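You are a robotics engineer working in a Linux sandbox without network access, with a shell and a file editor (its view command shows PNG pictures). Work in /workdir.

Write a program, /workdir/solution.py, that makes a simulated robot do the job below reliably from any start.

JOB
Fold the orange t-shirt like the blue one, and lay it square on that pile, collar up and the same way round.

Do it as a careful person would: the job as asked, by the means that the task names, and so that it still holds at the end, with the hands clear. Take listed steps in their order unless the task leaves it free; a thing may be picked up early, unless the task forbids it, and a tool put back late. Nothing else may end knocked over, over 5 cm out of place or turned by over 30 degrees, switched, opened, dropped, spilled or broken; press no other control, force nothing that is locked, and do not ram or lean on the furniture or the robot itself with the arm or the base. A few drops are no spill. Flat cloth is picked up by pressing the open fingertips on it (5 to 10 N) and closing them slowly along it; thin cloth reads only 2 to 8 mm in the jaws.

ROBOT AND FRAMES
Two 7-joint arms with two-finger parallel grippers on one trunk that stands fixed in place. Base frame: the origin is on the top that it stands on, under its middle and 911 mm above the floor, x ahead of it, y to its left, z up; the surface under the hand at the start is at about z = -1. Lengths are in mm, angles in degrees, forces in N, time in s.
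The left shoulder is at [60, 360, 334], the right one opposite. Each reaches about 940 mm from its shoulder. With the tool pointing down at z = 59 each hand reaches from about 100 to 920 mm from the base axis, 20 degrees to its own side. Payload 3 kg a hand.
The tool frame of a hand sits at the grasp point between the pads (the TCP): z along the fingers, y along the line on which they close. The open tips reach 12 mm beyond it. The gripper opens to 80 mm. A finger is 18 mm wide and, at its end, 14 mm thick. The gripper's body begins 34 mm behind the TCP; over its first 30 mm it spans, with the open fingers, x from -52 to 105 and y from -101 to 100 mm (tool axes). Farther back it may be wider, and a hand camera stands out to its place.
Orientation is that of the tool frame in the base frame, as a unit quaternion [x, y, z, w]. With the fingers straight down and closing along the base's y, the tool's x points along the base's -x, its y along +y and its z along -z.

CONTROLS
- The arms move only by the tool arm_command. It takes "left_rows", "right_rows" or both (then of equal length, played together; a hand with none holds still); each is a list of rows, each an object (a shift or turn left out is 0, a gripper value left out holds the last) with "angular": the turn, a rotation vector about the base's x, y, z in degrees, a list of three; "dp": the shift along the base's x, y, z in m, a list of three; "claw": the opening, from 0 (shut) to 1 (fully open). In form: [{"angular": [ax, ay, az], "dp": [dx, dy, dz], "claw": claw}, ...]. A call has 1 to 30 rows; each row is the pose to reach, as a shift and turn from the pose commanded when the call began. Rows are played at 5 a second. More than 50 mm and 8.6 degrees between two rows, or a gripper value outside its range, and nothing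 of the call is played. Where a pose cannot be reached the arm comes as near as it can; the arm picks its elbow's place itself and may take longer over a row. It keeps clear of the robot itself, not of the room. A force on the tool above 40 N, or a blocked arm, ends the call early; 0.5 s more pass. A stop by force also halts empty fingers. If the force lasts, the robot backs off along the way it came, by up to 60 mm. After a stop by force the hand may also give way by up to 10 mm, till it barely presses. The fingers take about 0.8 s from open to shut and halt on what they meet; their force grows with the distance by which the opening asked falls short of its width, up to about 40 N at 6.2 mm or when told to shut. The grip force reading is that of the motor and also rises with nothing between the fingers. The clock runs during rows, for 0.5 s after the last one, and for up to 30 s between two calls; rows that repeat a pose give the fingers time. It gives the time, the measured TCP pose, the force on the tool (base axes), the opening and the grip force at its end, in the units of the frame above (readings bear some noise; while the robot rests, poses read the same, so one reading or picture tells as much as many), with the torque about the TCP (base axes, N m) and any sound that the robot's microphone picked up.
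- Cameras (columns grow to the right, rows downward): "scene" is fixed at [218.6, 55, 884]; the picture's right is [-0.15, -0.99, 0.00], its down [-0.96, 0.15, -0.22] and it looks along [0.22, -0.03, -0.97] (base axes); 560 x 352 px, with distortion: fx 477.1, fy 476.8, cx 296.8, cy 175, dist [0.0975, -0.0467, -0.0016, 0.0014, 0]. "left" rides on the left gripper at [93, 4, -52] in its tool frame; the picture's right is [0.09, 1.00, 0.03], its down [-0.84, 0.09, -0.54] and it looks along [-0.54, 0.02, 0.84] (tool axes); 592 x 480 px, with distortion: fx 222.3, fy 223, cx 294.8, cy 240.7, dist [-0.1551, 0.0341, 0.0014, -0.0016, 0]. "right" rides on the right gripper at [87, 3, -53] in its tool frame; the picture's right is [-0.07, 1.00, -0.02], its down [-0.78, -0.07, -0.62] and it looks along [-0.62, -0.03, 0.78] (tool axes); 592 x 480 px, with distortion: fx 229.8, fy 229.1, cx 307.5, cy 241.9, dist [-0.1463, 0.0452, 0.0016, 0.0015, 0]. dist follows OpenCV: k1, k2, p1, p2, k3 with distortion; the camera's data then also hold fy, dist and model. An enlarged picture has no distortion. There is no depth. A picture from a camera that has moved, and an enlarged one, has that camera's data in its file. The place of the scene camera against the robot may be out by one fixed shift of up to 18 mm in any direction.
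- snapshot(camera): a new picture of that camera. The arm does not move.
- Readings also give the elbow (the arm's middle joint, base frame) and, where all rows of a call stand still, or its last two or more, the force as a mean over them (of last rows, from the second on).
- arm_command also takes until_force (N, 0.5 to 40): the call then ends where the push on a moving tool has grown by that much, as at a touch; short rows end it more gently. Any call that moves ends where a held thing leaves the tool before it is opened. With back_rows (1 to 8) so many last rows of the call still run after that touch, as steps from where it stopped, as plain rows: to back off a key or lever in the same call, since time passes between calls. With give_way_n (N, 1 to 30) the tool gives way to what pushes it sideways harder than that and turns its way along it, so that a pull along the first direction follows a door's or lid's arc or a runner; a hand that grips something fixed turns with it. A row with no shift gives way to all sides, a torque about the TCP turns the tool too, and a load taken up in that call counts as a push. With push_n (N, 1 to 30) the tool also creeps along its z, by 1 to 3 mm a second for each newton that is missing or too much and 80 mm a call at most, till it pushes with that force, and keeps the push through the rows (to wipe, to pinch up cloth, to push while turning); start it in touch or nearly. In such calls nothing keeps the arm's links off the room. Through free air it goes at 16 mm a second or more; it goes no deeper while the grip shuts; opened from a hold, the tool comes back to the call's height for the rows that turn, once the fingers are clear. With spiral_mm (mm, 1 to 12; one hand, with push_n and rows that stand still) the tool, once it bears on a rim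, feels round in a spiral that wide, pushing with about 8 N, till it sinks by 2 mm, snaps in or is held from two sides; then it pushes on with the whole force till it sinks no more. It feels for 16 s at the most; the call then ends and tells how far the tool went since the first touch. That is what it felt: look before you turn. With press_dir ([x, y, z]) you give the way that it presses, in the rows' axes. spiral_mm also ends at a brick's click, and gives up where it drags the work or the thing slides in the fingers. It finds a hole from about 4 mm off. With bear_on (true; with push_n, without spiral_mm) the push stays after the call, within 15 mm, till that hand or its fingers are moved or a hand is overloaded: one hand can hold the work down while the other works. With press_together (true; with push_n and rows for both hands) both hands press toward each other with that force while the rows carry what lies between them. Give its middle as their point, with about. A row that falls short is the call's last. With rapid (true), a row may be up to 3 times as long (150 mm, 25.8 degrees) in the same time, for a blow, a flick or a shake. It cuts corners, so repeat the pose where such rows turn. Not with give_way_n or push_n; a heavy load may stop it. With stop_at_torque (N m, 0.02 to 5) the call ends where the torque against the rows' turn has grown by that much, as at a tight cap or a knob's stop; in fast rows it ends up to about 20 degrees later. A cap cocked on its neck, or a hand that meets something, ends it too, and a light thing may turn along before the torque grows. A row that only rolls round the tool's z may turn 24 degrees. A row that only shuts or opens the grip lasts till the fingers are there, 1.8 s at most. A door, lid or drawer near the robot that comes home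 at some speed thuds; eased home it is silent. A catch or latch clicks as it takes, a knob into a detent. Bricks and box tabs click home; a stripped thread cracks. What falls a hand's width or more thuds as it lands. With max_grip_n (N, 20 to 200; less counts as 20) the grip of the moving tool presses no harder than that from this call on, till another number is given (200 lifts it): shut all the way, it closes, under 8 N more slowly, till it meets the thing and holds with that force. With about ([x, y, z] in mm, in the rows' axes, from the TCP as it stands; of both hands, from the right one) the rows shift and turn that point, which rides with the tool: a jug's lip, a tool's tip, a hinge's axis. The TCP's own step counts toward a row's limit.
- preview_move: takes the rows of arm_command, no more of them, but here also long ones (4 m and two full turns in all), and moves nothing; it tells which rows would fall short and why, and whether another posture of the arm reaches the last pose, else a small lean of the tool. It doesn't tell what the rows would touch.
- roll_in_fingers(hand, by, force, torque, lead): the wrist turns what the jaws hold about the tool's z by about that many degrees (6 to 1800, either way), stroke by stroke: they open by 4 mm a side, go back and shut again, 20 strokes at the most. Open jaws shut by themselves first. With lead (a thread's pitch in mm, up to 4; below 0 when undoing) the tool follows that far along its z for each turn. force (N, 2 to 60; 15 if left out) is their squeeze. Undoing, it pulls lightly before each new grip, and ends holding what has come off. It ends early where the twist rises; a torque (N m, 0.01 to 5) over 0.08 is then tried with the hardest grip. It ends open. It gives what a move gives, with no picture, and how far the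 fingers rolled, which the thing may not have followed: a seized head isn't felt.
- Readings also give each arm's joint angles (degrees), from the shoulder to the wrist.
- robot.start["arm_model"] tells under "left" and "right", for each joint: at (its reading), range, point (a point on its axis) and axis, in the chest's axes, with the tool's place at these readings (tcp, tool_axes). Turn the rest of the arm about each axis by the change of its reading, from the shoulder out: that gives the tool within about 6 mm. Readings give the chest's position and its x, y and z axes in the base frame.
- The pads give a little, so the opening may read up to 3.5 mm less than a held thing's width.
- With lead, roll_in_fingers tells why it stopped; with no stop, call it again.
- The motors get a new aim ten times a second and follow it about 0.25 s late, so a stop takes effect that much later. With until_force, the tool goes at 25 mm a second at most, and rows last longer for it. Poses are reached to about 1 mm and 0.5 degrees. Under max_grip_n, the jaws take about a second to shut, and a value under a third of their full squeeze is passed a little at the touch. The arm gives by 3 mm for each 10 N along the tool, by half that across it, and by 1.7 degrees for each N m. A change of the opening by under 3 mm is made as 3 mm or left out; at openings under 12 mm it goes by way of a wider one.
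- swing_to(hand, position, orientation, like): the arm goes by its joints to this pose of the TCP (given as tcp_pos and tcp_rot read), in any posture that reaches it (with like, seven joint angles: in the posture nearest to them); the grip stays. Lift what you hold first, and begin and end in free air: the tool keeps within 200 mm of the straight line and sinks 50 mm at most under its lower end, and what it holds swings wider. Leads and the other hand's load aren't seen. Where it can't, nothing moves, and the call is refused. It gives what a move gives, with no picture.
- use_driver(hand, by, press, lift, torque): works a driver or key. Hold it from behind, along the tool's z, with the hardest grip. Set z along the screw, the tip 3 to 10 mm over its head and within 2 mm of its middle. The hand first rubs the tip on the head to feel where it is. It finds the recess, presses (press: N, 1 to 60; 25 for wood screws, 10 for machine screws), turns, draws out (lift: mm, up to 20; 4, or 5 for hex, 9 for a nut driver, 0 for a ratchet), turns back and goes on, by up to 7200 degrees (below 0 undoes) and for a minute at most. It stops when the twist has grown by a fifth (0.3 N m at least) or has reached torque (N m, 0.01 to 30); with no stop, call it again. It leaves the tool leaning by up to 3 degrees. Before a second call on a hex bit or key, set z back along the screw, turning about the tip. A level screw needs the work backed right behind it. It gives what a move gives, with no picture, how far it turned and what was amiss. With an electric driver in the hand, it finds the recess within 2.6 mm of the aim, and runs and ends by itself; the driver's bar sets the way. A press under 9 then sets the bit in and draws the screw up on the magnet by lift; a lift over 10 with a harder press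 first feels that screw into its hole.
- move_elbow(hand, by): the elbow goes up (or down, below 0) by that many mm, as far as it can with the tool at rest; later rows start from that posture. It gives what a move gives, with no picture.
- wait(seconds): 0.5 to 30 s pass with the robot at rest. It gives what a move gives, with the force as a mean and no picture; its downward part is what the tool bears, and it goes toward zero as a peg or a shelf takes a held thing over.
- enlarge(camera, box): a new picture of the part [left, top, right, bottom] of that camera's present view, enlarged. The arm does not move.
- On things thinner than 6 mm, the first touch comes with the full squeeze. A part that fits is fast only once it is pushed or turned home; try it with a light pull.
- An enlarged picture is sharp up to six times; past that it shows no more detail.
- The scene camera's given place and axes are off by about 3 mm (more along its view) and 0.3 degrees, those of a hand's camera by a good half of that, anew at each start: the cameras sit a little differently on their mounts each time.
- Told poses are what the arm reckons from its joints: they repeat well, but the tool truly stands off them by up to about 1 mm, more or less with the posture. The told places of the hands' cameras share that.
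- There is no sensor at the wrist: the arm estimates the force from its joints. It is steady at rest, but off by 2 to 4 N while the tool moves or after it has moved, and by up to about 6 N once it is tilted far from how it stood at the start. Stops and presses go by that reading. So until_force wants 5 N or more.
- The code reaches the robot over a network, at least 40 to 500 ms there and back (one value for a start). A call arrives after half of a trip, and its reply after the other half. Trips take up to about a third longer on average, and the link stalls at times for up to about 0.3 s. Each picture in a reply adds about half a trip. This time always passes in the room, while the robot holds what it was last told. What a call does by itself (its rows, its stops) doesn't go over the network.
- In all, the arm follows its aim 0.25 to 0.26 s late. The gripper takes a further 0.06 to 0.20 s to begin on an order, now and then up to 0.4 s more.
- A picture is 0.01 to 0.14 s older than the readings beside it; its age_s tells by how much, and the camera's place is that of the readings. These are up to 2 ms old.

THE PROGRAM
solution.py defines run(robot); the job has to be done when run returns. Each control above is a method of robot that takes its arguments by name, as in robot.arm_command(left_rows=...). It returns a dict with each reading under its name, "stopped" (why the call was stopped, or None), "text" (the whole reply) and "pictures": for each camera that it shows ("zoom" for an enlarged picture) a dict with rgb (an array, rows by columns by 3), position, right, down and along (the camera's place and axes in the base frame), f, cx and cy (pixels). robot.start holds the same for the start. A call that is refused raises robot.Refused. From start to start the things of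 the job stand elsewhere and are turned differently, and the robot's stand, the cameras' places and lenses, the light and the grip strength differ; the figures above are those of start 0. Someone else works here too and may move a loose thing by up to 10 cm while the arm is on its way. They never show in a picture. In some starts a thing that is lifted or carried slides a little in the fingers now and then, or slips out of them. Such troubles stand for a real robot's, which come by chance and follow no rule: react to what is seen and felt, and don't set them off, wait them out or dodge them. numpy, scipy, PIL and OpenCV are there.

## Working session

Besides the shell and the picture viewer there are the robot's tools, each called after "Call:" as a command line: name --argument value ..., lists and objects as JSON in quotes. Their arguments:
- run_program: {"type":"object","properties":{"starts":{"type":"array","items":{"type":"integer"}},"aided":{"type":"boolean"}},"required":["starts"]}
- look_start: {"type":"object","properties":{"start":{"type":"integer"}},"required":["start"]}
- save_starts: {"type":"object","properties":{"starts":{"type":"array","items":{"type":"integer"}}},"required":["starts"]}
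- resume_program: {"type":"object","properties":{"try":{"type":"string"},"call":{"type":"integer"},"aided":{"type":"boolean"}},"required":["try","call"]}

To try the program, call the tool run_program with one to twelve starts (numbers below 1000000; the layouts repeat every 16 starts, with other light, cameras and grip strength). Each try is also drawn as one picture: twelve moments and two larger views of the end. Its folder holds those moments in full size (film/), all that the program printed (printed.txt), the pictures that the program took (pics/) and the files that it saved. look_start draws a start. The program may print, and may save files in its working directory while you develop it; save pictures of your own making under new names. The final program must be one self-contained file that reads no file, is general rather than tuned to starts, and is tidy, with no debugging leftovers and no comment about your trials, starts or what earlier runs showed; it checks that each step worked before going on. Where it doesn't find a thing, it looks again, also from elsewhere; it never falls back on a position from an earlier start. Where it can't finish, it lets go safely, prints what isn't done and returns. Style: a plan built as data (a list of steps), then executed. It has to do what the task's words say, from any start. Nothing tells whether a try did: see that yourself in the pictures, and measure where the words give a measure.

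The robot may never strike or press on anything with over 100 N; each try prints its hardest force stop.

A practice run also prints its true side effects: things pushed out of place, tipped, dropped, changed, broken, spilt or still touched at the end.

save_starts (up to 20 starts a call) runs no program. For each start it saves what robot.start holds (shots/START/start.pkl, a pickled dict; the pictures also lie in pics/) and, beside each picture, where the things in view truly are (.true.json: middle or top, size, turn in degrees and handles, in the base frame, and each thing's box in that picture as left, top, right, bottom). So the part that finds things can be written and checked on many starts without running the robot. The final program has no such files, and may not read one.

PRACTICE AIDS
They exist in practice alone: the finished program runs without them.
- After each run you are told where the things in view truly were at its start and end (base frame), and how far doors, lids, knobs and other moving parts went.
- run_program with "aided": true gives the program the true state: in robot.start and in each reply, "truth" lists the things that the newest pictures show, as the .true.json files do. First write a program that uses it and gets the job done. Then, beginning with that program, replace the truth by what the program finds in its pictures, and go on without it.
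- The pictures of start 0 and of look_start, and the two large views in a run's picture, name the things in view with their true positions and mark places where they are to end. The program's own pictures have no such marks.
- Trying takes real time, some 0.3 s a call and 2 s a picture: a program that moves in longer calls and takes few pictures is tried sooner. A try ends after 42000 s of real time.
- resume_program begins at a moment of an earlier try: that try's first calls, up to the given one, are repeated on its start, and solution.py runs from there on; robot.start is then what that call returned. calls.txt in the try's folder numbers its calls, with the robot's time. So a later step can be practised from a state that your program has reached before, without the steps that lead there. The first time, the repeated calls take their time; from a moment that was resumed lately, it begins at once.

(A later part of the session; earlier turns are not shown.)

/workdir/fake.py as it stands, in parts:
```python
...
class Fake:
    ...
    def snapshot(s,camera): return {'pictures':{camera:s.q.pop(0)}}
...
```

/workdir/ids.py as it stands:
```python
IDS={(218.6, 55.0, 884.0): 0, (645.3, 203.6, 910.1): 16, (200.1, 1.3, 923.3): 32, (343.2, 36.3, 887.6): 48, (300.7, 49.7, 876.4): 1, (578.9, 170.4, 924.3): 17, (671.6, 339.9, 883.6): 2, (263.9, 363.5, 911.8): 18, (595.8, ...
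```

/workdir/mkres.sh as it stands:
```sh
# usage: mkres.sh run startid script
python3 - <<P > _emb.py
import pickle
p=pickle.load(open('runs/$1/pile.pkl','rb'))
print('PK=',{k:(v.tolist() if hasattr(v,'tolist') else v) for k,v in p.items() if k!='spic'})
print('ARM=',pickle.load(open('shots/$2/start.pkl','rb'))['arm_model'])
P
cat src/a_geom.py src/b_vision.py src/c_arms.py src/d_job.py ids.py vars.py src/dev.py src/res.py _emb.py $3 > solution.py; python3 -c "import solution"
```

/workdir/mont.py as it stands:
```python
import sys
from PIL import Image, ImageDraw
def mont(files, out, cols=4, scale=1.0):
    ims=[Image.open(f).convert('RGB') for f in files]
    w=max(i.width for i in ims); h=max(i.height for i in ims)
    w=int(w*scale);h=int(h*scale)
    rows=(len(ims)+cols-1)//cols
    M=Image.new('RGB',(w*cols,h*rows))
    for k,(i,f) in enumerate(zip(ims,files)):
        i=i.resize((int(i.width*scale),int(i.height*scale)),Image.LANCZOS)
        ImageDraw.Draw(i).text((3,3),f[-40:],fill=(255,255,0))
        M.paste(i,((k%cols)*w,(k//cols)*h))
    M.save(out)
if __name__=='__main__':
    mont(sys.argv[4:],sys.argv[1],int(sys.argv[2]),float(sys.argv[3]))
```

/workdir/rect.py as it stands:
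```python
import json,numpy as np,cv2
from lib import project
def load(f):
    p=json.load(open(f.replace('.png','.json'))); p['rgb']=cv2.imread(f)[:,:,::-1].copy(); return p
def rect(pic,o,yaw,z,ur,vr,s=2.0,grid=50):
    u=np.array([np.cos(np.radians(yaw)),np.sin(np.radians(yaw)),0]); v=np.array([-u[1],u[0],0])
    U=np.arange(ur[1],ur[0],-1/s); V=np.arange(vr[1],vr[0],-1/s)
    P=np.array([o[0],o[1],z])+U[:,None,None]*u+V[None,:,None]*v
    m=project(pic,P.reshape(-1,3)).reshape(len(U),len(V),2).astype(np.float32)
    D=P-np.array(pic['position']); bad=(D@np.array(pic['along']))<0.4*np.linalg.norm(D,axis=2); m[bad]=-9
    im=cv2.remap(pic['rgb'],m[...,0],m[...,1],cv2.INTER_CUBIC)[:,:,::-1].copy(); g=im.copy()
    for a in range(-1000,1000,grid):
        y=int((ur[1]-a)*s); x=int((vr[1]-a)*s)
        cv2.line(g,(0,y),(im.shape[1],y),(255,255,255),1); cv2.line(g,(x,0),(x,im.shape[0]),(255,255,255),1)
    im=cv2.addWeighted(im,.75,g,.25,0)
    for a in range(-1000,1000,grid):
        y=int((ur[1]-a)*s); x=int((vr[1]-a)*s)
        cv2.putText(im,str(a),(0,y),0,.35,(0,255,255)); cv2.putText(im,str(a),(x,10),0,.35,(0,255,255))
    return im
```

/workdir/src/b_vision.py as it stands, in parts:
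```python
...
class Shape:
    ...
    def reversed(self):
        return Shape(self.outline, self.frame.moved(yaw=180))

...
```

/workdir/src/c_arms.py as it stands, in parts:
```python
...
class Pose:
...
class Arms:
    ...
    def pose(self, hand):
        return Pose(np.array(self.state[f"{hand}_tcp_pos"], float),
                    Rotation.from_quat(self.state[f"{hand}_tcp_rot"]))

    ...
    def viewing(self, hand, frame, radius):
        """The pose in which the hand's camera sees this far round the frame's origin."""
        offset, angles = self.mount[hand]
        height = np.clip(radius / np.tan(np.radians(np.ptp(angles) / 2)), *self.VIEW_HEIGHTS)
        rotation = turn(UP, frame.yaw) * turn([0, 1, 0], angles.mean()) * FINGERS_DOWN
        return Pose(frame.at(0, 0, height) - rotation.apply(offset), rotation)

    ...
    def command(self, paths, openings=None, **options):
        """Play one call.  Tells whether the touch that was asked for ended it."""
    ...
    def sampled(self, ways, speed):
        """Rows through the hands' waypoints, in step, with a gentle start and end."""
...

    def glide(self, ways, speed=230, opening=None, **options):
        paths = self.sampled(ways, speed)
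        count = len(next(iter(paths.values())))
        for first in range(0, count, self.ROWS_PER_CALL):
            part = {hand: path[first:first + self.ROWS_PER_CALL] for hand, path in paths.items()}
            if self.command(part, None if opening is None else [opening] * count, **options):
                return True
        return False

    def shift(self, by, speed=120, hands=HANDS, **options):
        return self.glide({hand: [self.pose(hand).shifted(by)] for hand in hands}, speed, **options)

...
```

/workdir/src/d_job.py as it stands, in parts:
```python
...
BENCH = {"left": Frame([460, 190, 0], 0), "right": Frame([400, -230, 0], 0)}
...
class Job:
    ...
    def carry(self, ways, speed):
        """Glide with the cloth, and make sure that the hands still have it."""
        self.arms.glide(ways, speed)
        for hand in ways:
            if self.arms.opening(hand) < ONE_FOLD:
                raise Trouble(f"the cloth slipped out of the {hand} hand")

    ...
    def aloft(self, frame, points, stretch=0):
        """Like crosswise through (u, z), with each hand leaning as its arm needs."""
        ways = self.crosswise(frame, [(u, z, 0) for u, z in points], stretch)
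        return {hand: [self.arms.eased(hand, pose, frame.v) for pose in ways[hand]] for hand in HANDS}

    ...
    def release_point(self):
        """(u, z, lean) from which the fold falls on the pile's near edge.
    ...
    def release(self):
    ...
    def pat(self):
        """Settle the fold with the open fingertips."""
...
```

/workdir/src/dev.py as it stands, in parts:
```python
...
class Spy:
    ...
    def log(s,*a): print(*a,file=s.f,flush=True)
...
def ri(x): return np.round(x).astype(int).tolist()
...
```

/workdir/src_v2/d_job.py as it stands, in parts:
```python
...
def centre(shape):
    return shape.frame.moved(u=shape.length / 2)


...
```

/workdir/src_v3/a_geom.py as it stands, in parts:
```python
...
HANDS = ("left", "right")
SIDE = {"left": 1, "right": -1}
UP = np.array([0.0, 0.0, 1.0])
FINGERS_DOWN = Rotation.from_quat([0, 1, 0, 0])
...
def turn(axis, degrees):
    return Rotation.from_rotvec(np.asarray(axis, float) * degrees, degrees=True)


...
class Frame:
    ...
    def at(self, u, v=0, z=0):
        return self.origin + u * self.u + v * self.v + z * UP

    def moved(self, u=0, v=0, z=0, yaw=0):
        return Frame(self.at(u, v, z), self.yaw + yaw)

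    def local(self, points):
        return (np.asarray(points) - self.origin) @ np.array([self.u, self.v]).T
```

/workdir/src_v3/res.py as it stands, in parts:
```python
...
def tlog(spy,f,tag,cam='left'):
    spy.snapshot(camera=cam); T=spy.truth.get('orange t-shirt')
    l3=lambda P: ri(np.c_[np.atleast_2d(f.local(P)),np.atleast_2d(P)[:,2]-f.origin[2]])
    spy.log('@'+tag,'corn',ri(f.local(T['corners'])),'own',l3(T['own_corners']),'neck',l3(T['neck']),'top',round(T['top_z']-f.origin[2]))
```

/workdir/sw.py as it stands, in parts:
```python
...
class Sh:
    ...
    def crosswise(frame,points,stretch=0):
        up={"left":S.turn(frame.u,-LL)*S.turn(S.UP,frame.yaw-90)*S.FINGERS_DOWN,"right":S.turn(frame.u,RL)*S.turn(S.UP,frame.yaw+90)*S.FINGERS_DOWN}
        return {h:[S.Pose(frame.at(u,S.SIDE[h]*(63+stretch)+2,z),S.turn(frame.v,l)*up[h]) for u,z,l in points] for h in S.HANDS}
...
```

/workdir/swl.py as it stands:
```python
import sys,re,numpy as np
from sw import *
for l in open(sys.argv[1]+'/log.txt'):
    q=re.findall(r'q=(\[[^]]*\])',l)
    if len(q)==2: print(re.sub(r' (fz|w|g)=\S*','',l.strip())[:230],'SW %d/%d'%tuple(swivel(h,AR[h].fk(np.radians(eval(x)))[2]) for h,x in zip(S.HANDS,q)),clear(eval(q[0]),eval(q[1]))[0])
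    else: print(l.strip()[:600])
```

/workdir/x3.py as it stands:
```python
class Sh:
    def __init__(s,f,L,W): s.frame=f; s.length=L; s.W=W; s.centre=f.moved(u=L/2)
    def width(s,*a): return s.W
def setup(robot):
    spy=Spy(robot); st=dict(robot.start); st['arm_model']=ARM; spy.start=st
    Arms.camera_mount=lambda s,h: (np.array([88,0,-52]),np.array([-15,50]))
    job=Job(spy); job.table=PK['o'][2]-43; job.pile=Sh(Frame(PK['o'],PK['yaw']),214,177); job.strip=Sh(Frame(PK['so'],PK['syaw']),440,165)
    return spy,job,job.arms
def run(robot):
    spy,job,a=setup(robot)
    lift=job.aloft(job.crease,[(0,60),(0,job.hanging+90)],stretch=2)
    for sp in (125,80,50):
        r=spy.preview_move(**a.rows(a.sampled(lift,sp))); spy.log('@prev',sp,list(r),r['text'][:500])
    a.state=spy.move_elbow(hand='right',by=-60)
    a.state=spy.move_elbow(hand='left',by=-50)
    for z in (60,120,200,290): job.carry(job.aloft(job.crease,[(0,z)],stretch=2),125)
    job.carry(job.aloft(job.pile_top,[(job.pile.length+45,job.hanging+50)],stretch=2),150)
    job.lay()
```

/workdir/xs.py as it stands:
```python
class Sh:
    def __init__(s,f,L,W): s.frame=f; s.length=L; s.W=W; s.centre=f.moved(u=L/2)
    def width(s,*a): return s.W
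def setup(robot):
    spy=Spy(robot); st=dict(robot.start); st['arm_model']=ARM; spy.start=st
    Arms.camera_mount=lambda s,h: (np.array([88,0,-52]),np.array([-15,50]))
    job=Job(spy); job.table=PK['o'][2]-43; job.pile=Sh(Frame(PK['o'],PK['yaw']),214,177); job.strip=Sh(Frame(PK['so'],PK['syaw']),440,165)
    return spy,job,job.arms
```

```bash
cd /workdir && python3 swl.py runs/025_start27
```

```text
@prev 125 ['stopped', 'text', 'every row is in reach', 'truth', 'pictures'] every row is in reach
@prev 80 ['stopped', 'text', 'every row is in reach', 'truth', 'pictures'] every row is in reach
@prev 50 ['stopped', 'text', 'every row is in reach', 'truth', 'pictures'] every row is in reach
#4 t=106.4 L [434 232  18] q=[-31, 33, 50, 152, 57, -8, -121] R [466 108  17] q=[5, 56, 46, 105, -58, 45, -22] SW 26/37 0
#5 t=109.6 L [435 232  18] q=[-32, 32, 43, 157, 14, -9, -85] R [466 108  17] q=[5, 56, 46, 105, -58, 45, -22] left hand out of reach, approached as far as the arm can: row 1 SW 23/37 61
#6 t=111.2 L [431 234  56] q=[-43, 24, 54, 160, 14, -3, -82] R [466 104  55] q=[3, 52, 49, 107, -54, 48, -23] SW 20/36 68
#7 t=113.0 L [433 235 119] q=[-78, 16, 90, 163, 16, 9, -80] R [466 107 119] q=[-1, 47, 56, 109, -49, 53, -26] SW 16/37 65
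#8 t=115.0 L [433 235 199] q=[-120, 24, 130, 163, 1, 24, -65] R [467 106 199] q=[-6, 39, 63, 109, -42, 58, -30] SW 18/34 66
#9 t=117.1 L [432 235 288] q=[-130, 36, 142, 158, -6, 41, -56] R [467 106 289] q=[-11, 34, 70, 104, -35, 67, -34] SW 23/33 74
#10 t=121.1 L [ 471 -168  294] q=[-94, -21, 140, 106, 36, 47, -63] R [ 472 -302  294] q=[-101, 49, 116, 142, -45, 71, -47] SW -13/48 73
#11 t=126.7 L [ 261 -169   89] q=[-81, -34, 141, 121, 76, 57, -78] R [ 262 -302   89] q=[-95, 42, 88, 167, -47, 61, -44] SW -20/42 52
```

```bash
cd /workdir && python3 - <<'E'
def sub(p,*pairs):
    s=open(p).read()
    for a,b in pairs:
        assert s.count(a)==1,(p,a,s.count(a)); s=s.replace(a,b)
    open(p,'w').write(s)
open('ed.py','w').write('''def sub(p,*pairs):
    s=open(p).read()
    for a,b in pairs:
        assert s.count(a)==1,(p,a,s.count(a)); s=s.replace(a,b)
    open(p,'w').write(s)
def between(p,a,b,new):
    s=open(p).read(); i=s.index(a); j=s.index(b,i); open(p,'w').write(s[:i]+new+s[j:])
''')
from ed import between
between('src/c_arms.py','    def glide(','    def shift(','''    def glide(self, ways, speed=230, opening=None, dodges=2, **options):
        """Move through waypoints.  Arms that are in each other's way spread their elbows and go on."""
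        paths = self.sampled(ways, speed)
        leader = next(iter(paths))
        for first in range(0, len(paths[leader]), self.ROWS_PER_CALL):
            part = {hand: path[first:first + self.ROWS_PER_CALL] for hand, path in paths.items()}
            try:
                if self.command(part, None if opening is None else [opening] * len(part[leader]), **options):
                    return
            except OutOfReach:
                if not dodges or "other arm" not in self.state["text"]:
                    raise
                self.spread_elbows()
                here = self.pose(leader).position
                done = first + np.argmin([np.linalg.norm(pose.position - here) for pose in part[leader]])
                self.glide({hand: path[done:] for hand, path in paths.items()},
                           speed, opening, dodges - 1, **options)
                return

    def spread_elbows(self):
        for hand in reversed(HANDS):
            with suppress(self.robot.Refused):
                self.state = self.robot.move_elbow(hand=hand, by=-55)

''')
E
cp xs.py x3.py; cat >> x3.py <<'E'
def run(robot):
    spy,job,a=setup(robot); f=job.pile.frame
    def top(tag):
        a.glide({'left':[Pose(BENCH['left'].at(0,30,320),turn(UP,-45)*FINGERS_DOWN)],'right':[a.pose('right'),a.viewing('right',job.pile.centre.moved(z=20),175)]},opening=80); tlog(spy,f,tag,'right')
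    tlog(spy,f,'before','right')
    def P(u,v,z):
        up={"left":turn(f.u,-10)*turn(UP,f.yaw-90)*FINGERS_DOWN,"right":turn(UP,f.yaw+90)*FINGERS_DOWN}
        return {h:[Pose(f.at(u,SIDE[h]*v,z),up[h])] for h in HANDS}
    for z,v in ((14,100),(4,98),(4,90)):
        a.glide(P(160,145,130),opening=40)
        a.glide(P(160,145,z),120)
        a.glide(P(160,v,z),40); spy.snapshot(camera='right')
        a.glide(P(160,140,z),60)
        a.shift(130*UP)
        top(f'{z} {v}')
E
sh mkres.sh 024_start129 11 x3.py
```

```text
(no output)
```

Call:
resume_program --try "024_start129" --call 51 --aided true

```text
start 129: the program crashed; ended at 105 s after 7 calls; force stops 0; side effects: none; picture: runs/026_start129/film.png
truly, at the start (base frame, mm): orange t-shirt middle [531.0, 129.0, -4.0], its own corners (two of the hem, then the upper outer ends) [[342.0, 344.0, -5.0], [267.0, 19.0, -4.0], [585.0, -143.0, -4.0], [699.0, 349.0, -4.0]], the middle of its top edge [728.0, 83.0, -5.0], 100% lying open; oregano shaker middle [540.0, 583.0, 40.0], turned 34.0 degrees; cider vinegar bottle middle [923.0, -65.0, 101.0], turned 179.0 degrees; folded blue t-shirt middle [379.0, -263.0, 31.0]; splint basket middle [737.0, 507.0, 36.0], turned -98.0 degrees; folded yellow t-shirt middle [372.0, -268.0, 11.0]; linen board middle [377.0, -266.0, -2.0], turned -101.0 degrees; percolator lid middle [911.0, 94.0, 17.0], turned -61.0 degrees
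truly, at the end (base frame, mm): orange t-shirt middle [372.0, -268.0, 50.0], its own corners (two of the hem, then the upper outer ends) [[482.0, -250.0, 48.0], [465.0, -333.0, 51.0], [422.0, -254.0, 54.0], [423.0, -315.0, 51.0]], the middle of its top edge [480.0, -291.0, 48.0], 29% lying open; folded blue t-shirt middle [378.0, -262.0, 29.0]; folded yellow t-shirt middle [372.0, -268.0, 11.0]; linen board middle [377.0, -266.0, -2.0], turned -101.0 degrees
truly, parts that move: peninsula drawer slides from 0 (shut) to 382 (open) mm: -0 at the start, -0 to -0 on the way, -0 at the end
Traceback (most recent call last):
  File "solution.py", line 947, in run
    top(f'{z} {v}')
    ~~~^^^^^^^^^^^^
  File "solution.py", line 936, in top
    a.glide({'left':[Pose(BENCH['left'].at(0,30,320),turn(UP,-45)*FINGERS_DOWN)],'right':[a.pose('right'),a.viewing('right',job.pile.centre.moved(z=20),175)]},opening=80); tlog(spy,f,tag,'right')
    ~~~~~~~^^^^^^^^^^^^^^^^^^^^^^^^^^^^^^^^^^^^^^^^^^^^^^^^^^^^^^^^^^^^^^^^^^^^^^^^^^^^^^^^^^^^^^^^^^^^^^^^^^^^^^^^^^^^^^^^^^^^^^^^^^^^^^^^^^^^^^^^^^^^^^^^^^^^^^^^^^^^^^^
  File "solution.py", line 458, in glide
    paths = self.sampled(ways, speed)
  File "solution.py", line 445, in sampled
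    legs = np.max([[max(np.linalg.norm(b.position - a.position) / speed,
ValueError: setting an array element with a sequence. The requested array has an inhomogeneous shape after 1 dimensions. The detected shape was (2,) + inhomogeneous part.
```

```bash
cd /workdir && d=runs/026_start129; grep '^@' $d/log.txt; grep -v '^@' $d/log.txt | sed -E 's/q=\[[^]]*\]//g' | cut -c1-150 | head -6; python3 - <<'E'
import glob,pickle,numpy as np,cv2
from rect import load,rect
p=pickle.load(open('runs/024_start129/pile.pkl','rb'))
F=sorted(glob.glob('runs/026_start129/pics/*_right.png'))[-7:]
A=np.hstack([rect(load(f),p['o'],p['yaw'],p['o'][2]+18,(-35,250),(-135,135),1.3,grid=1000) for f in F[::2]])
B=np.hstack([cv2.imread(f) for f in F[1::2]]); B=cv2.resize(B,(A.shape[1],int(B.shape[0]*A.shape[1]/B.shape[1])))
cv2.imwrite('m1.png',np.vstack([A,B]))
E
```

```text
@before corn [[199, -101], [201, 96], [8, 89], [-2, -93]] own [[207, 29, 12], [203, -56, 15], [149, 16, 18], [158, -45, 14]] neck [[211, -12, 12]] top 38
 #2 t=96.4 L [ 453 -128  165] fz=-0.4 w=39.8 g=0.0  R [ 408 -414  166] fz=1.4 w=39.8 g=0.0 
 #3 t=98.3 L [ 452 -128   49] fz=-1.2 w=39.8 g=0.1  R [ 409 -414   49] fz=0.5 w=39.8 g=0.1 
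 #4 t=100.5 L [ 446 -173   50] fz=-1.6 w=39.8 g=0.2  R [ 416 -371   50] fz=-0.3 w=39.8 g=0.1 
 #6 t=102.4 L [ 452 -133   50] fz=-1.9 w=39.8 g=0.0  R [ 410 -410   50] fz=0.9 w=39.8 g=0.1 
 #7 t=104.5 L [ 452 -133  179] fz=-2.3 w=39.8 g=0.1  R [ 409 -410  180] fz=0.8 w=39.8 g=0.1 
```

View /workdir/m1.png

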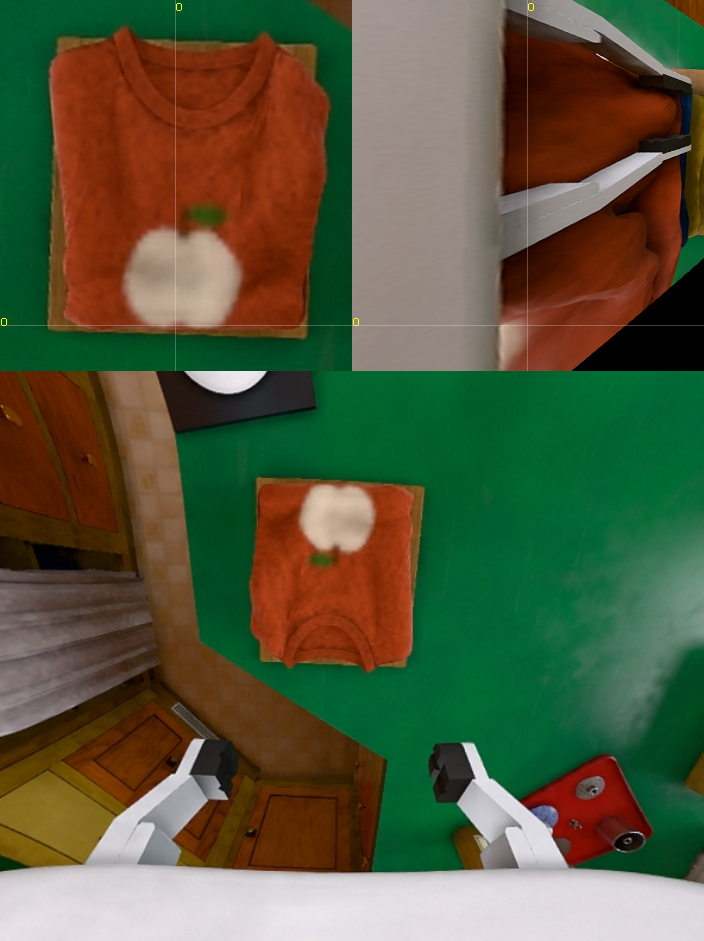

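```bash
cd /workdir && sed -i "s/'right':\[a.pose('right'),a.viewing/'right':[a.viewing/; s/((14,100),(4,98),(4,90))/((10,98),(14,86),(14,74))/" x3.py && sh mkres.sh 024_start129 11 x3.py; cat > v3.py <<'E'
import glob,pickle,numpy as np,cv2,sys
from rect import load,rect
p=pickle.load(open(f'runs/{sys.argv[1]}/pile.pkl','rb'))
F=sorted(glob.glob(f'runs/{sys.argv[2]}/pics/*_right.png'))[-int(sys.argv[3]):]
A=np.hstack([rect(load(f),p['o'],p['yaw'],p['o'][2]+18,(-35,250),(-135,135),1.3,grid=100) for f in F[::2]])
B=np.hstack([cv2.imread(f) for f in F[1::2]]); B=cv2.resize(B,(A.shape[1],int(B.shape[0]*A.shape[1]/B.shape[1])))
cv2.imwrite('m1.png',np.vstack([A,B]))
E
```

```text
(no output)
```

Call:
resume_program --try "024_start129" --call 51 --aided true

```text
start 129: the program ran to its end; ended at 140 s after 25 calls; force stops 0; side effects: none; picture: runs/027_start129/film.png
truly, at the start (base frame, mm): orange t-shirt middle [531.0, 129.0, -4.0], its own corners (two of the hem, then the upper outer ends) [[342.0, 344.0, -5.0], [267.0, 19.0, -4.0], [585.0, -143.0, -4.0], [699.0, 349.0, -4.0]], the middle of its top edge [728.0, 83.0, -5.0], 100% lying open; oregano shaker middle [540.0, 583.0, 40.0], turned 34.0 degrees; cider vinegar bottle middle [923.0, -65.0, 101.0], turned 179.0 degrees; folded blue t-shirt middle [379.0, -263.0, 31.0]; splint basket middle [737.0, 507.0, 36.0], turned -98.0 degrees; folded yellow t-shirt middle [372.0, -268.0, 11.0]; linen board middle [377.0, -266.0, -2.0], turned -101.0 degrees; percolator lid middle [911.0, 94.0, 17.0], turned -61.0 degrees
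truly, at the end (base frame, mm): orange t-shirt middle [373.0, -266.0, 51.0], its own corners (two of the hem, then the upper outer ends) [[480.0, -250.0, 47.0], [466.0, -326.0, 59.0], [422.0, -251.0, 53.0], [423.0, -311.0, 55.0]], the middle of its top edge [481.0, -287.0, 49.0], 28% lying open; folded blue t-shirt middle [379.0, -260.0, 29.0]; folded yellow t-shirt middle [372.0, -267.0, 11.0]; linen board middle [377.0, -266.0, -2.0], turned -101.0 degrees
truly, parts that move: peninsula drawer slides from 0 (shut) to 382 (open) mm: -0 at the start, -0 to -0 on the way, -0 at the end
```

```bash
cd /workdir && grep '^@' runs/027_start129/log.txt; python3 v3.py 024_start129 027_start129 7
```

```text
@before corn [[199, -101], [201, 96], [8, 89], [-2, -93]] own [[207, 29, 12], [203, -56, 15], [149, 16, 18], [158, -45, 14]] neck [[211, -12, 12]] top 38
@10 98 corn [[199, -99], [201, 96], [8, 89], [-2, -93]] own [[208, 28, 12], [203, -56, 15], [149, 16, 18], [159, -44, 15]] neck [[212, -12, 12]] top 39
@14 86 corn [[199, -95], [200, 97], [7, 89], [0, -94]] own [[208, 28, 11], [203, -54, 16], [149, 17, 18], [159, -43, 15]] neck [[211, -10, 12]] top 37
@14 74 corn [[225, -61], [199, 96], [1, 83], [2, -94]] own [[206, 29, 11], [203, -49, 23], [148, 19, 17], [158, -40, 19]] neck [[212, -8, 13]] top 38
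```

View /workdir/m1.png

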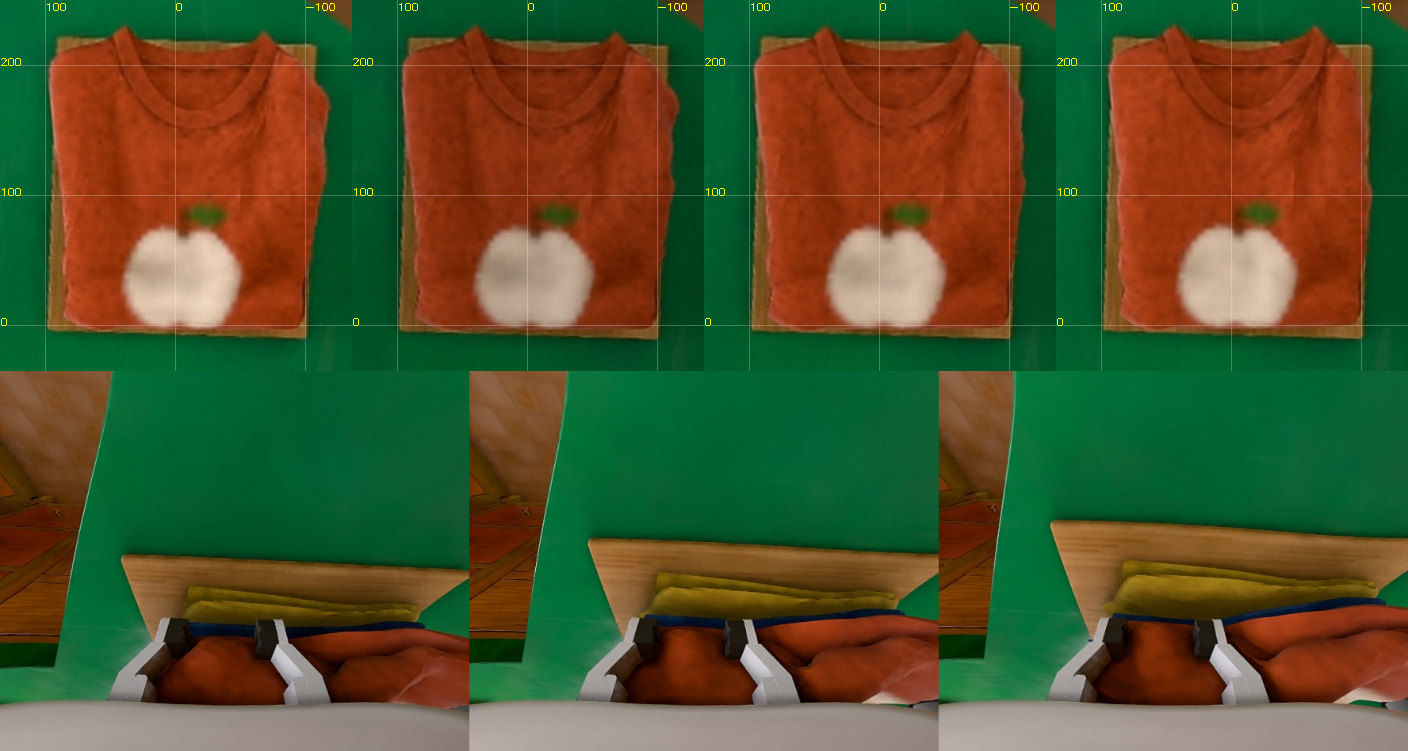

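```bash
cd /workdir && sed -i "s/((10,98),(14,86),(14,74))/((18,66),(18,56),(18,56))/; s/turn(f.u,-10)/turn(f.u,-20)/" x3.py && sh mkres.sh 024_start129 11 x3.py; python3 -c "
import json,glob
for t in json.load(open(glob.glob('shots/4/pics/*scene.true.json')[0])).get('things',[]) if isinstance(json.load(open(glob.glob('shots/4/pics/*scene.true.json')[0])),dict) else json.load(open(glob.glob('shots/4/pics/*scene.true.json')[0])):
    if 'shirt' in t['name']: print(t)"
```

```text
{'name': 'orange t-shirt', 'centre': [479.0, 159.0, -7.0], 'corners': [[619.0, 398.0, -7.0], [266.0, 348.0, -8.0], [231.0, 17.0, -7.0], [567.0, -104.0, -7.0]], 'top_z': -1.0, 'own_corners': [[266.0, 348.0, -8.0], [231.0, 17.0, -7.0], [567.0, -104.0, -7.0], [619.0, 398.0, -7.0]], 'lies_open': 1.0, 'neck': [681.0, 138.0, -8.0], 'box': [108, 112, 360, 338]}
{'name': 'folded blue t-shirt', 'centre': [355.0, -274.0, 28.0], 'corners': [[457.0, -352.0, 35.0], [428.0, -168.0, 33.0], [232.0, -226.0, 30.0], [254.0, -363.0, 30.0]], 'top_z': 39.0, 'box': [406, 129, 540, 240]}
{'name': 'folded yellow t-shirt', 'centre': [350.0, -281.0, 8.0], 'corners': [[448.0, -363.0, 15.0], [427.0, -180.0, 16.0], [230.0, -227.0, 11.0], [246.0, -365.0, 10.0]], 'top_z': 18.0, 'box': [409, 170, 539, 244]}
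```

Call:
resume_program --try "024_start129" --call 51 --aided true

```text
start 129: the program ran to its end; ended at 143 s after 25 calls; force stops 0; side effects: none; picture: runs/028_start129/film.png
truly, at the start (base frame, mm): orange t-shirt middle [531.0, 129.0, -4.0], its own corners (two of the hem, then the upper outer ends) [[342.0, 344.0, -5.0], [267.0, 19.0, -4.0], [585.0, -143.0, -4.0], [699.0, 349.0, -4.0]], the middle of its top edge [728.0, 83.0, -5.0], 100% lying open; oregano shaker middle [540.0, 583.0, 40.0], turned 34.0 degrees; cider vinegar bottle middle [923.0, -65.0, 101.0], turned 179.0 degrees; folded blue t-shirt middle [379.0, -263.0, 31.0]; splint basket middle [737.0, 507.0, 36.0], turned -98.0 degrees; folded yellow t-shirt middle [372.0, -268.0, 11.0]; linen board middle [377.0, -266.0, -2.0], turned -101.0 degrees; percolator lid middle [911.0, 94.0, 17.0], turned -61.0 degrees
truly, at the end (base frame, mm): orange t-shirt middle [373.0, -266.0, 52.0], its own corners (two of the hem, then the upper outer ends) [[475.0, -264.0, 56.0], [468.0, -313.0, 56.0], [420.0, -251.0, 62.0], [425.0, -303.0, 53.0]], the middle of its top edge [481.0, -280.0, 43.0], 26% lying open; folded blue t-shirt middle [379.0, -260.0, 28.0]; folded yellow t-shirt middle [372.0, -266.0, 10.0]; linen board middle [377.0, -266.0, -2.0], turned -101.0 degrees
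truly, parts that move: peninsula drawer slides from 0 (shut) to 382 (open) mm: -0 at the start, -0 to -0 on the way, -0 at the end
```

```bash
cd /workdir && grep '^@' runs/028_start129/log.txt; python3 v3.py 024_start129 028_start129 7; cp m1.png m2.png; sed -i "s/((18,66),(18,56),(18,56))/((18,78),(18,66),(18,56))/" x3.py; sh mkres.sh 024_start28 11 x3.py
```

```text
@before corn [[199, -101], [201, 96], [8, 89], [-2, -93]] own [[207, 29, 12], [203, -56, 15], [149, 16, 18], [158, -45, 14]] neck [[211, -12, 12]] top 38
@18 66 corn [[225, -61], [200, 95], [2, 83], [2, -94]] own [[206, 25, 14], [202, -48, 21], [148, 18, 17], [158, -40, 18]] neck [[212, -9, 12]] top 39
@18 56 corn [[211, -70], [203, 86], [9, 90], [5, -93]] own [[204, 19, 18], [203, -39, 21], [146, 19, 22], [158, -34, 17]] neck [[211, -3, 9]] top 41
@18 56 corn [[212, -68], [208, 74], [12, 90], [6, -94]] own [[203, 14, 20], [203, -36, 20], [146, 18, 26], [159, -32, 17]] neck [[211, -1, 7]] top 43
```

Call:
resume_program --try "024_start28" --call 67 --aided true

```text
start 28: the program ran to its end; ended at 203 s after 25 calls; force stops 0; side effects: none; picture: runs/029_start28/film.png
truly, at the start (base frame, mm): orange t-shirt middle [463.0, 142.0, 0.0], its own corners (two of the hem, then the upper outer ends) [[220.0, 291.0, 0.0], [244.0, -41.0, 0.0], [596.0, -101.0, 0.0], [558.0, 401.0, 3.0]], the middle of its top edge [665.0, 157.0, 0.0], 100% lying open; splint basket middle [596.0, 519.0, 40.0], turned -88.0 degrees; oregano shaker middle [880.0, -69.0, 44.0], turned 171.0 degrees; folded blue t-shirt middle [294.0, -202.0, 35.0]; folded yellow t-shirt middle [290.0, -209.0, 16.0]; linen board middle [294.0, -206.0, 2.0], turned -80.0 degrees
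truly, at the end (base frame, mm): orange t-shirt middle [282.0, -211.0, 60.0], its own corners (two of the hem, then the upper outer ends) [[381.0, -177.0, 68.0], [384.0, -220.0, 61.0], [308.0, -150.0, 69.0], [323.0, -270.0, 66.0]], the middle of its top edge [394.0, -186.0, 69.0], 23% lying open; folded blue t-shirt middle [294.0, -202.0, 34.0]; folded yellow t-shirt middle [290.0, -209.0, 15.0]; linen board middle [294.0, -206.0, 2.0], turned -80.0 degrees; splint basket middle [596.0, 519.0, 40.0], turned -88.0 degrees
```

```bash
cd /workdir && grep '^@' runs/029_start28/log.txt; python3 v3.py 024_start28 029_start28 7; python3 -c "
import cv2,numpy as np
cv2.imwrite('m1.png',np.vstack([cv2.imread('m2.png')[:371],cv2.imread('m1.png')]))"
```

```text
@before corn [[183, -102], [209, 79], [-7, 74], [-2, -83]] own [[199, 22, 11], [193, -47, 17], [131, 63, 23], [118, -85, 18]] neck [[208, 7, 13]] top 36
@18 78 corn [[199, -80], [209, 78], [-7, 74], [-3, -84]] own [[198, 19, 11], [193, -46, 16], [130, 63, 24], [118, -82, 24]] neck [[208, 6, 12]] top 44
@18 66 corn [[202, -75], [208, 75], [-6, 74], [-2, -84]] own [[198, 13, 11], [192, -45, 15], [130, 59, 26], [119, -79, 23]] neck [[208, 5, 11]] top 45
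@18 56 corn [[201, -68], [208, 60], [-4, 75], [-8, -79]] own [[196, 7, 27], [190, -36, 20], [130, 48, 28], [119, -72, 25]] neck [[206, -5, 28]] top 50
```

View /workdir/m1.png

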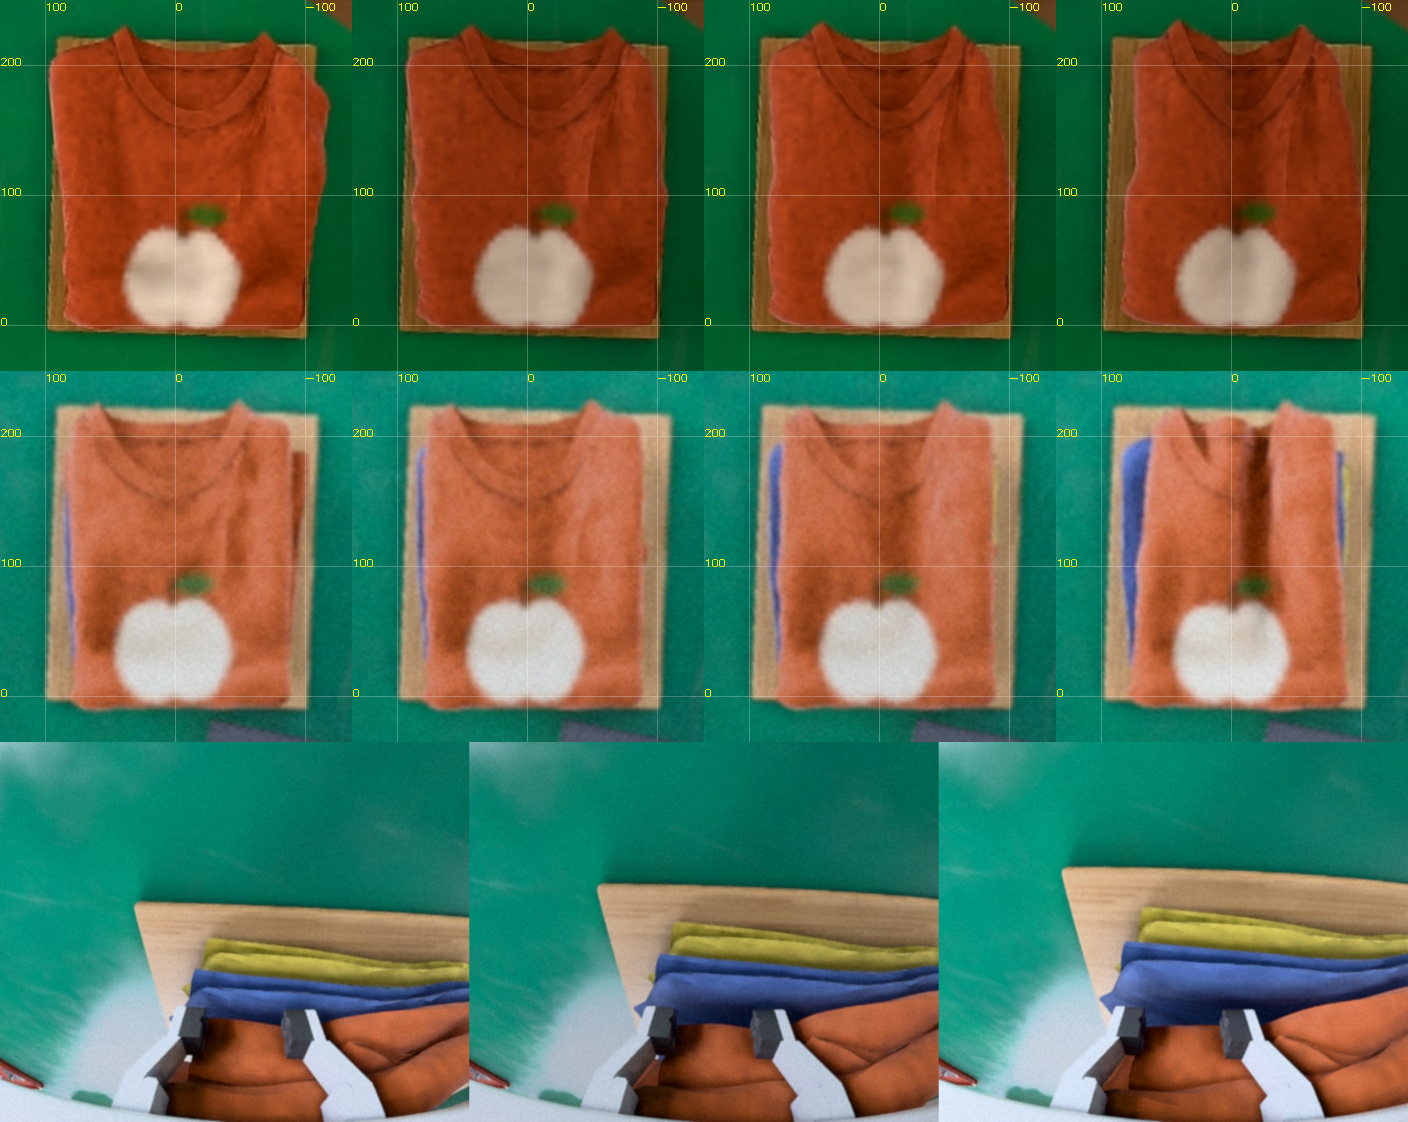

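```bash
cd /workdir && grep -A12 '^@bring' runs/018_start116/log.txt | sed -E 's/q=\[[^]]*\]//g' | cut -c1-170; ls runs/018_start116/film runs/018_start116/pics | tr '\n' ' '; tail -14 runs/018_start116/calls.txt | tr '\n' ';'; cp xs.py x3.py; cat >> x3.py <<'E'
def run(robot):
    spy,job,a=setup(robot); f=job.pile.frame; job.strip.length=437; job.strip.W=159
    def bl(tag):
        spy.snapshot(camera='scene'); spy.snapshot(camera='right'); B=spy.truth.get('folded blue t-shirt'); T=spy.truth['orange t-shirt']
        l3=lambda P: ri(np.c_[np.atleast_2d(f.local(P)),np.atleast_2d(P)[:,2]-f.origin[2]])
        spy.log('@'+tag,l3(B['centre']) if B else '',l3(B['corners']) if B else '','hem',l3(T['own_corners'][:2]),'neck',l3(T['neck']))
    bl('start')
    top, length = job.pile_top, job.pile.length
    u, z, lean = job.release_point()
    first = job.aloft(top, [(length + 45, job.hanging - 18), (length - 10, job.hanging - 33)], stretch=2)
    last = job.crosswise(top, [(120, 105, 0.6 * lean), (u + 35, z + 22, 0.85 * lean), (u, z, lean)], stretch=2)
    for i in range(5):
        job.carry({h:[(first[h]+last[h])[i]] for h in HANDS},75); bl(f'p{i}')
    job.release(); bl('rel'); job.pat(); bl('pat')
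E
sh mkres.sh 018_start116 11 x3.py; grep -B1 '^@bring' runs/018_start116/log.txt | cut -c1-30
```

```text
@bring_to_pile moved 3 [8.3, 8.1] free
 #38 t=88.2 L [ 281 -224   68] fz=2.2 w=8.3 g=7.1  R [ 303 -348   69] fz=1.6 w=7.8 g=15.4 
@lay [43, 35, 22] (66, 'he other arm')
 #40 t=89.7 L [ 281 -224   68] fz=1.8 w=28.3 g=0.1  R [ 303 -349   69] fz=1.4 w=27.8 g=0.0 
 #41 t=91.5 L [ 304 -221  124] fz=-0.6 w=28.3 g=0.1  R [ 326 -346  124] fz=0.3 w=27.8 g=0.0 
 #42 t=95.9 L [460 220 320] fz=-0.2 w=80.1 g=0.1  R [ 397 -270  203] fz=0.0 w=79.8 g=0.1 
 #43 t=97.9 L [460 220 320] fz=-0.3 w=80.1 g=0.1  R [ 282 -268   93] fz=0.6 w=79.8 g=0.0 
 #44 t=100.9 L [460 220 320] fz=-0.3 w=80.1 g=0.1  R [ 276 -270   53] fz=1.9 w=79.8 g=0.1 
 #45 t=102.6 L [460 220 320] fz=-0.3 w=80.1 g=0.1  R [ 283 -267   93] fz=-0.3 w=79.8 g=0.1 
 #46 t=104.1 L [460 220 320] fz=-0.2 w=80.1 g=0.0  R [ 289 -312   94] fz=0.2 w=79.8 g=0.1 
 #47 t=107.0 L [460 220 320] fz=-0.4 w=80.1 g=0.1  R [ 284 -312   53] fz=2.2 w=79.8 g=0.2 
 #48 t=108.9 L [460 220 320] fz=-0.3 w=80.1 g=0.1  R [ 290 -312   93] fz=0.8 w=79.8 g=0.3 
 #49 t=110.9 L [460 220 320] fz=-0.1 w=80.1 g=0.0  R [ 398 -269  203] fz=-0.4 w=79.8 g=0.2 
runs/018_start116/film: 00_0s.png 01_15s.png 02_20s.png 03_31s.png 04_39s.png 05_52s.png 06_57s.png 07_73s.png 08_81s.png 09_96s.png 10_103s.png 11_114s.png  runs/018_start116/pics: 000_left.json 000_left.png 000_right.json 000_right.png 000_scene.json 000_scene.png 002_left.json 002_left.png 003_right.json 003_right.png 006_left.json 006_left.png 007_right.json 007_right.png 009_left.json 009_left.png 010_right.json 010_right.png 013_left.json 013_left.png 014_right.json 014_right.png 032_left.json 032_left.png 033_right.json 033_right.png 035_left.json 035_left.png 037_right.json 037_right.png 047_left.json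 047_left.png 048_right.json 048_right.png 067_right.json 067_right.png 068_zoom.json 068_zoom.png 39 88.5 s preview_move;40 89.7 s arm_command;41 91.5 s arm_command;42 95.9 s arm_command;43 97.9 s arm_command;44 100.9 s arm_command;45 102.6 s arm_command;46 104.1 s arm_command;47 107.0 s arm_command;48 108.9 s arm_command;49 110.9 s arm_command;50 112.7 s arm_command;51 113.0 s snapshot;52 113.5 s enlarge; #34 t=80.9 L [ 492 -188  278]
@bring_to_pile moved 3 [8.3, 8
```

Call:
resume_program --try "018_start116" --call 36 --aided true

```text
start 116: the program ran to its end; ended at 122 s after 31 calls; force stops 0; side effects: none; picture: runs/030_start116/film.png
truly, at the start (base frame, mm): orange t-shirt middle [479.0, 158.0, -7.0], its own corners (two of the hem, then the upper outer ends) [[266.0, 348.0, -8.0], [231.0, 17.0, -7.0], [567.0, -104.0, -7.0], [619.0, 398.0, -7.0]], the middle of its top edge [681.0, 138.0, -8.0], 100% lying open; splint basket middle [528.0, 573.0, 33.0], turned -89.0 degrees; green goblet middle [912.0, 73.0, 66.0], turned 48.0 degrees; coffee strainer middle [784.0, 420.0, 12.0], turned -3.0 degrees; folded blue t-shirt middle [355.0, -274.0, 28.0]; spreader disc middle [777.0, 288.0, 0.0], turned -3.0 degrees
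truly, at the end (base frame, mm): orange t-shirt middle [350.0, -275.0, 46.0], its own corners (two of the hem, then the upper outer ends) [[452.0, -253.0, 47.0], [463.0, -285.0, 44.0], [366.0, -208.0, 50.0], [392.0, -347.0, 55.0]], the middle of its top edge [460.0, -254.0, 47.0], 24% lying open; folded blue t-shirt middle [347.0, -276.0, 25.0]; folded yellow t-shirt middle [348.0, -282.0, 7.0]; linen board middle [354.0, -278.0, -6.0], turned -82.0 degrees
```

```bash
cd /workdir && grep '^@' runs/030_start116/log.txt; python3 mont.py m1.png 4 0.75 $(ls runs/030_start116/pics/*_scene.png | tail -8)
```

```text
@start [[108, 1, 0]] [[195, -94, 7], [198, 93, 5], [-5, 69, 2], [-7, -70, 2]] hem [[248, 1, 52], [252, -31, 48]] neck [[278, -1, 54]]
@p0 [[108, 1, 0]] [[195, -94, 7], [198, 93, 5], [-5, 69, 2], [-7, -70, 2]] hem [[249, 0, -15], [253, -32, -18]] neck [[279, -2, -12]]
@p1 [[108, 0, 0]] [[195, -95, 6], [198, 93, 4], [-5, 69, 2], [-7, -70, 2]] hem [[240, 1, -23], [241, -33, -26]] neck [[245, -2, -24]]
@p2 [[107, 0, 0]] [[193, -94, -10], [196, 93, 4], [-6, 69, 2], [-7, -70, 2]] hem [[238, 1, -19], [241, -31, -23]] neck [[242, 1, -22]]
@p3 [[103, 0, 0]] [[188, -95, -9], [192, 93, -12], [-6, 69, 1], [-7, -70, 2]] hem [[227, 2, -5], [231, -30, -9]] neck [[232, 1, -7]]
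@p4 [[97, 0, -1]] [[180, -95, -8], [188, 92, -11], [-11, 70, -1], [-12, -71, 1]] hem [[203, 3, 21], [208, -30, 18]] neck [[211, 2, 21]]
@rel [[101, 0, -1]] [[183, -95, -9], [191, 92, 5], [-8, 69, 2], [-9, -71, -8]] hem [[208, 4, 18], [214, -29, 14]] neck [[216, 3, 18]]
@pat [[100, 0, -3]] [[183, -95, -9], [190, 92, 5], [-8, 69, -2], [-10, -70, -12]] hem [[207, 5, 19], [213, -29, 16]] neck [[215, 2, 19]]
```

View /workdir/m1.png

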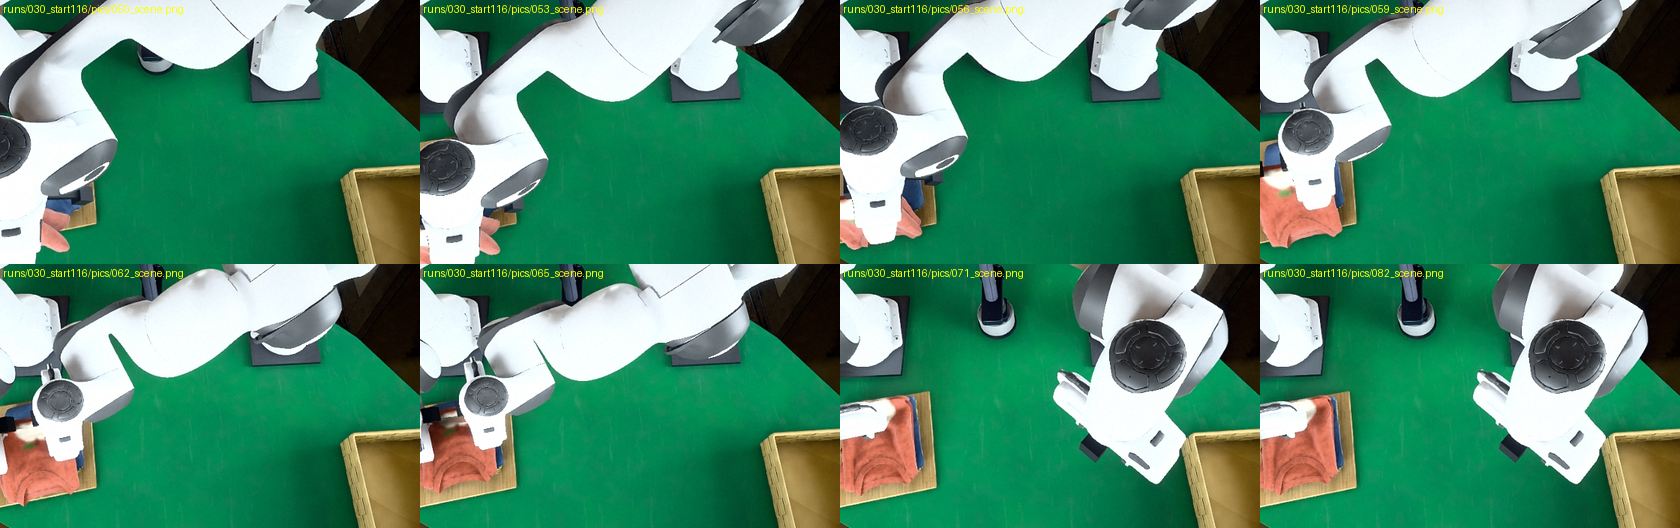

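```bash
cd /workdir && sed -i "s/job.hanging - 18), (length - 10, job.hanging - 33)/job.hanging - 14), (length - 20, job.hanging - 26)/; s/(120, 105, 0.6 \* lean), (u + 35, z + 22, 0.85 \* lean)/(u + 65, 125, 0.65 * lean), (u + 18, z + 35, 0.95 * lean)/; s/spy.snapshot(camera='scene'); //" x3.py && cat >> x3.py <<'E'
    a.glide({'right':[a.viewing('right',job.pile.centre.moved(z=20),175)]},opening=80); tlog(spy,f,'end','right'); bl('end')
E
sh mkres.sh 018_start116 11 x3.py
```

```text
(no output)
```

Call:
resume_program --try "018_start116" --call 36 --aided true

```text
start 116: the program ran to its end; ended at 126 s after 26 calls; force stops 0; side effects: none; picture: runs/031_start116/film.png
truly, at the start (base frame, mm): orange t-shirt middle [479.0, 158.0, -7.0], its own corners (two of the hem, then the upper outer ends) [[266.0, 348.0, -8.0], [231.0, 17.0, -7.0], [567.0, -104.0, -7.0], [619.0, 398.0, -7.0]], the middle of its top edge [681.0, 138.0, -8.0], 100% lying open; splint basket middle [528.0, 573.0, 33.0], turned -89.0 degrees; green goblet middle [912.0, 73.0, 66.0], turned 48.0 degrees; coffee strainer middle [784.0, 420.0, 12.0], turned -3.0 degrees; folded blue t-shirt middle [355.0, -274.0, 28.0]; spreader disc middle [777.0, 288.0, 0.0], turned -3.0 degrees
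truly, at the end (base frame, mm): orange t-shirt middle [347.0, -276.0, 46.0], its own corners (two of the hem, then the upper outer ends) [[450.0, -255.0, 48.0], [460.0, -287.0, 50.0], [363.0, -209.0, 50.0], [388.0, -348.0, 56.0]], the middle of its top edge [458.0, -255.0, 50.0], 24% lying open; folded blue t-shirt middle [353.0, -275.0, 26.0]; folded yellow t-shirt middle [350.0, -281.0, 7.0]; linen board middle [354.0, -278.0, -6.0], turned -82.0 degrees
```

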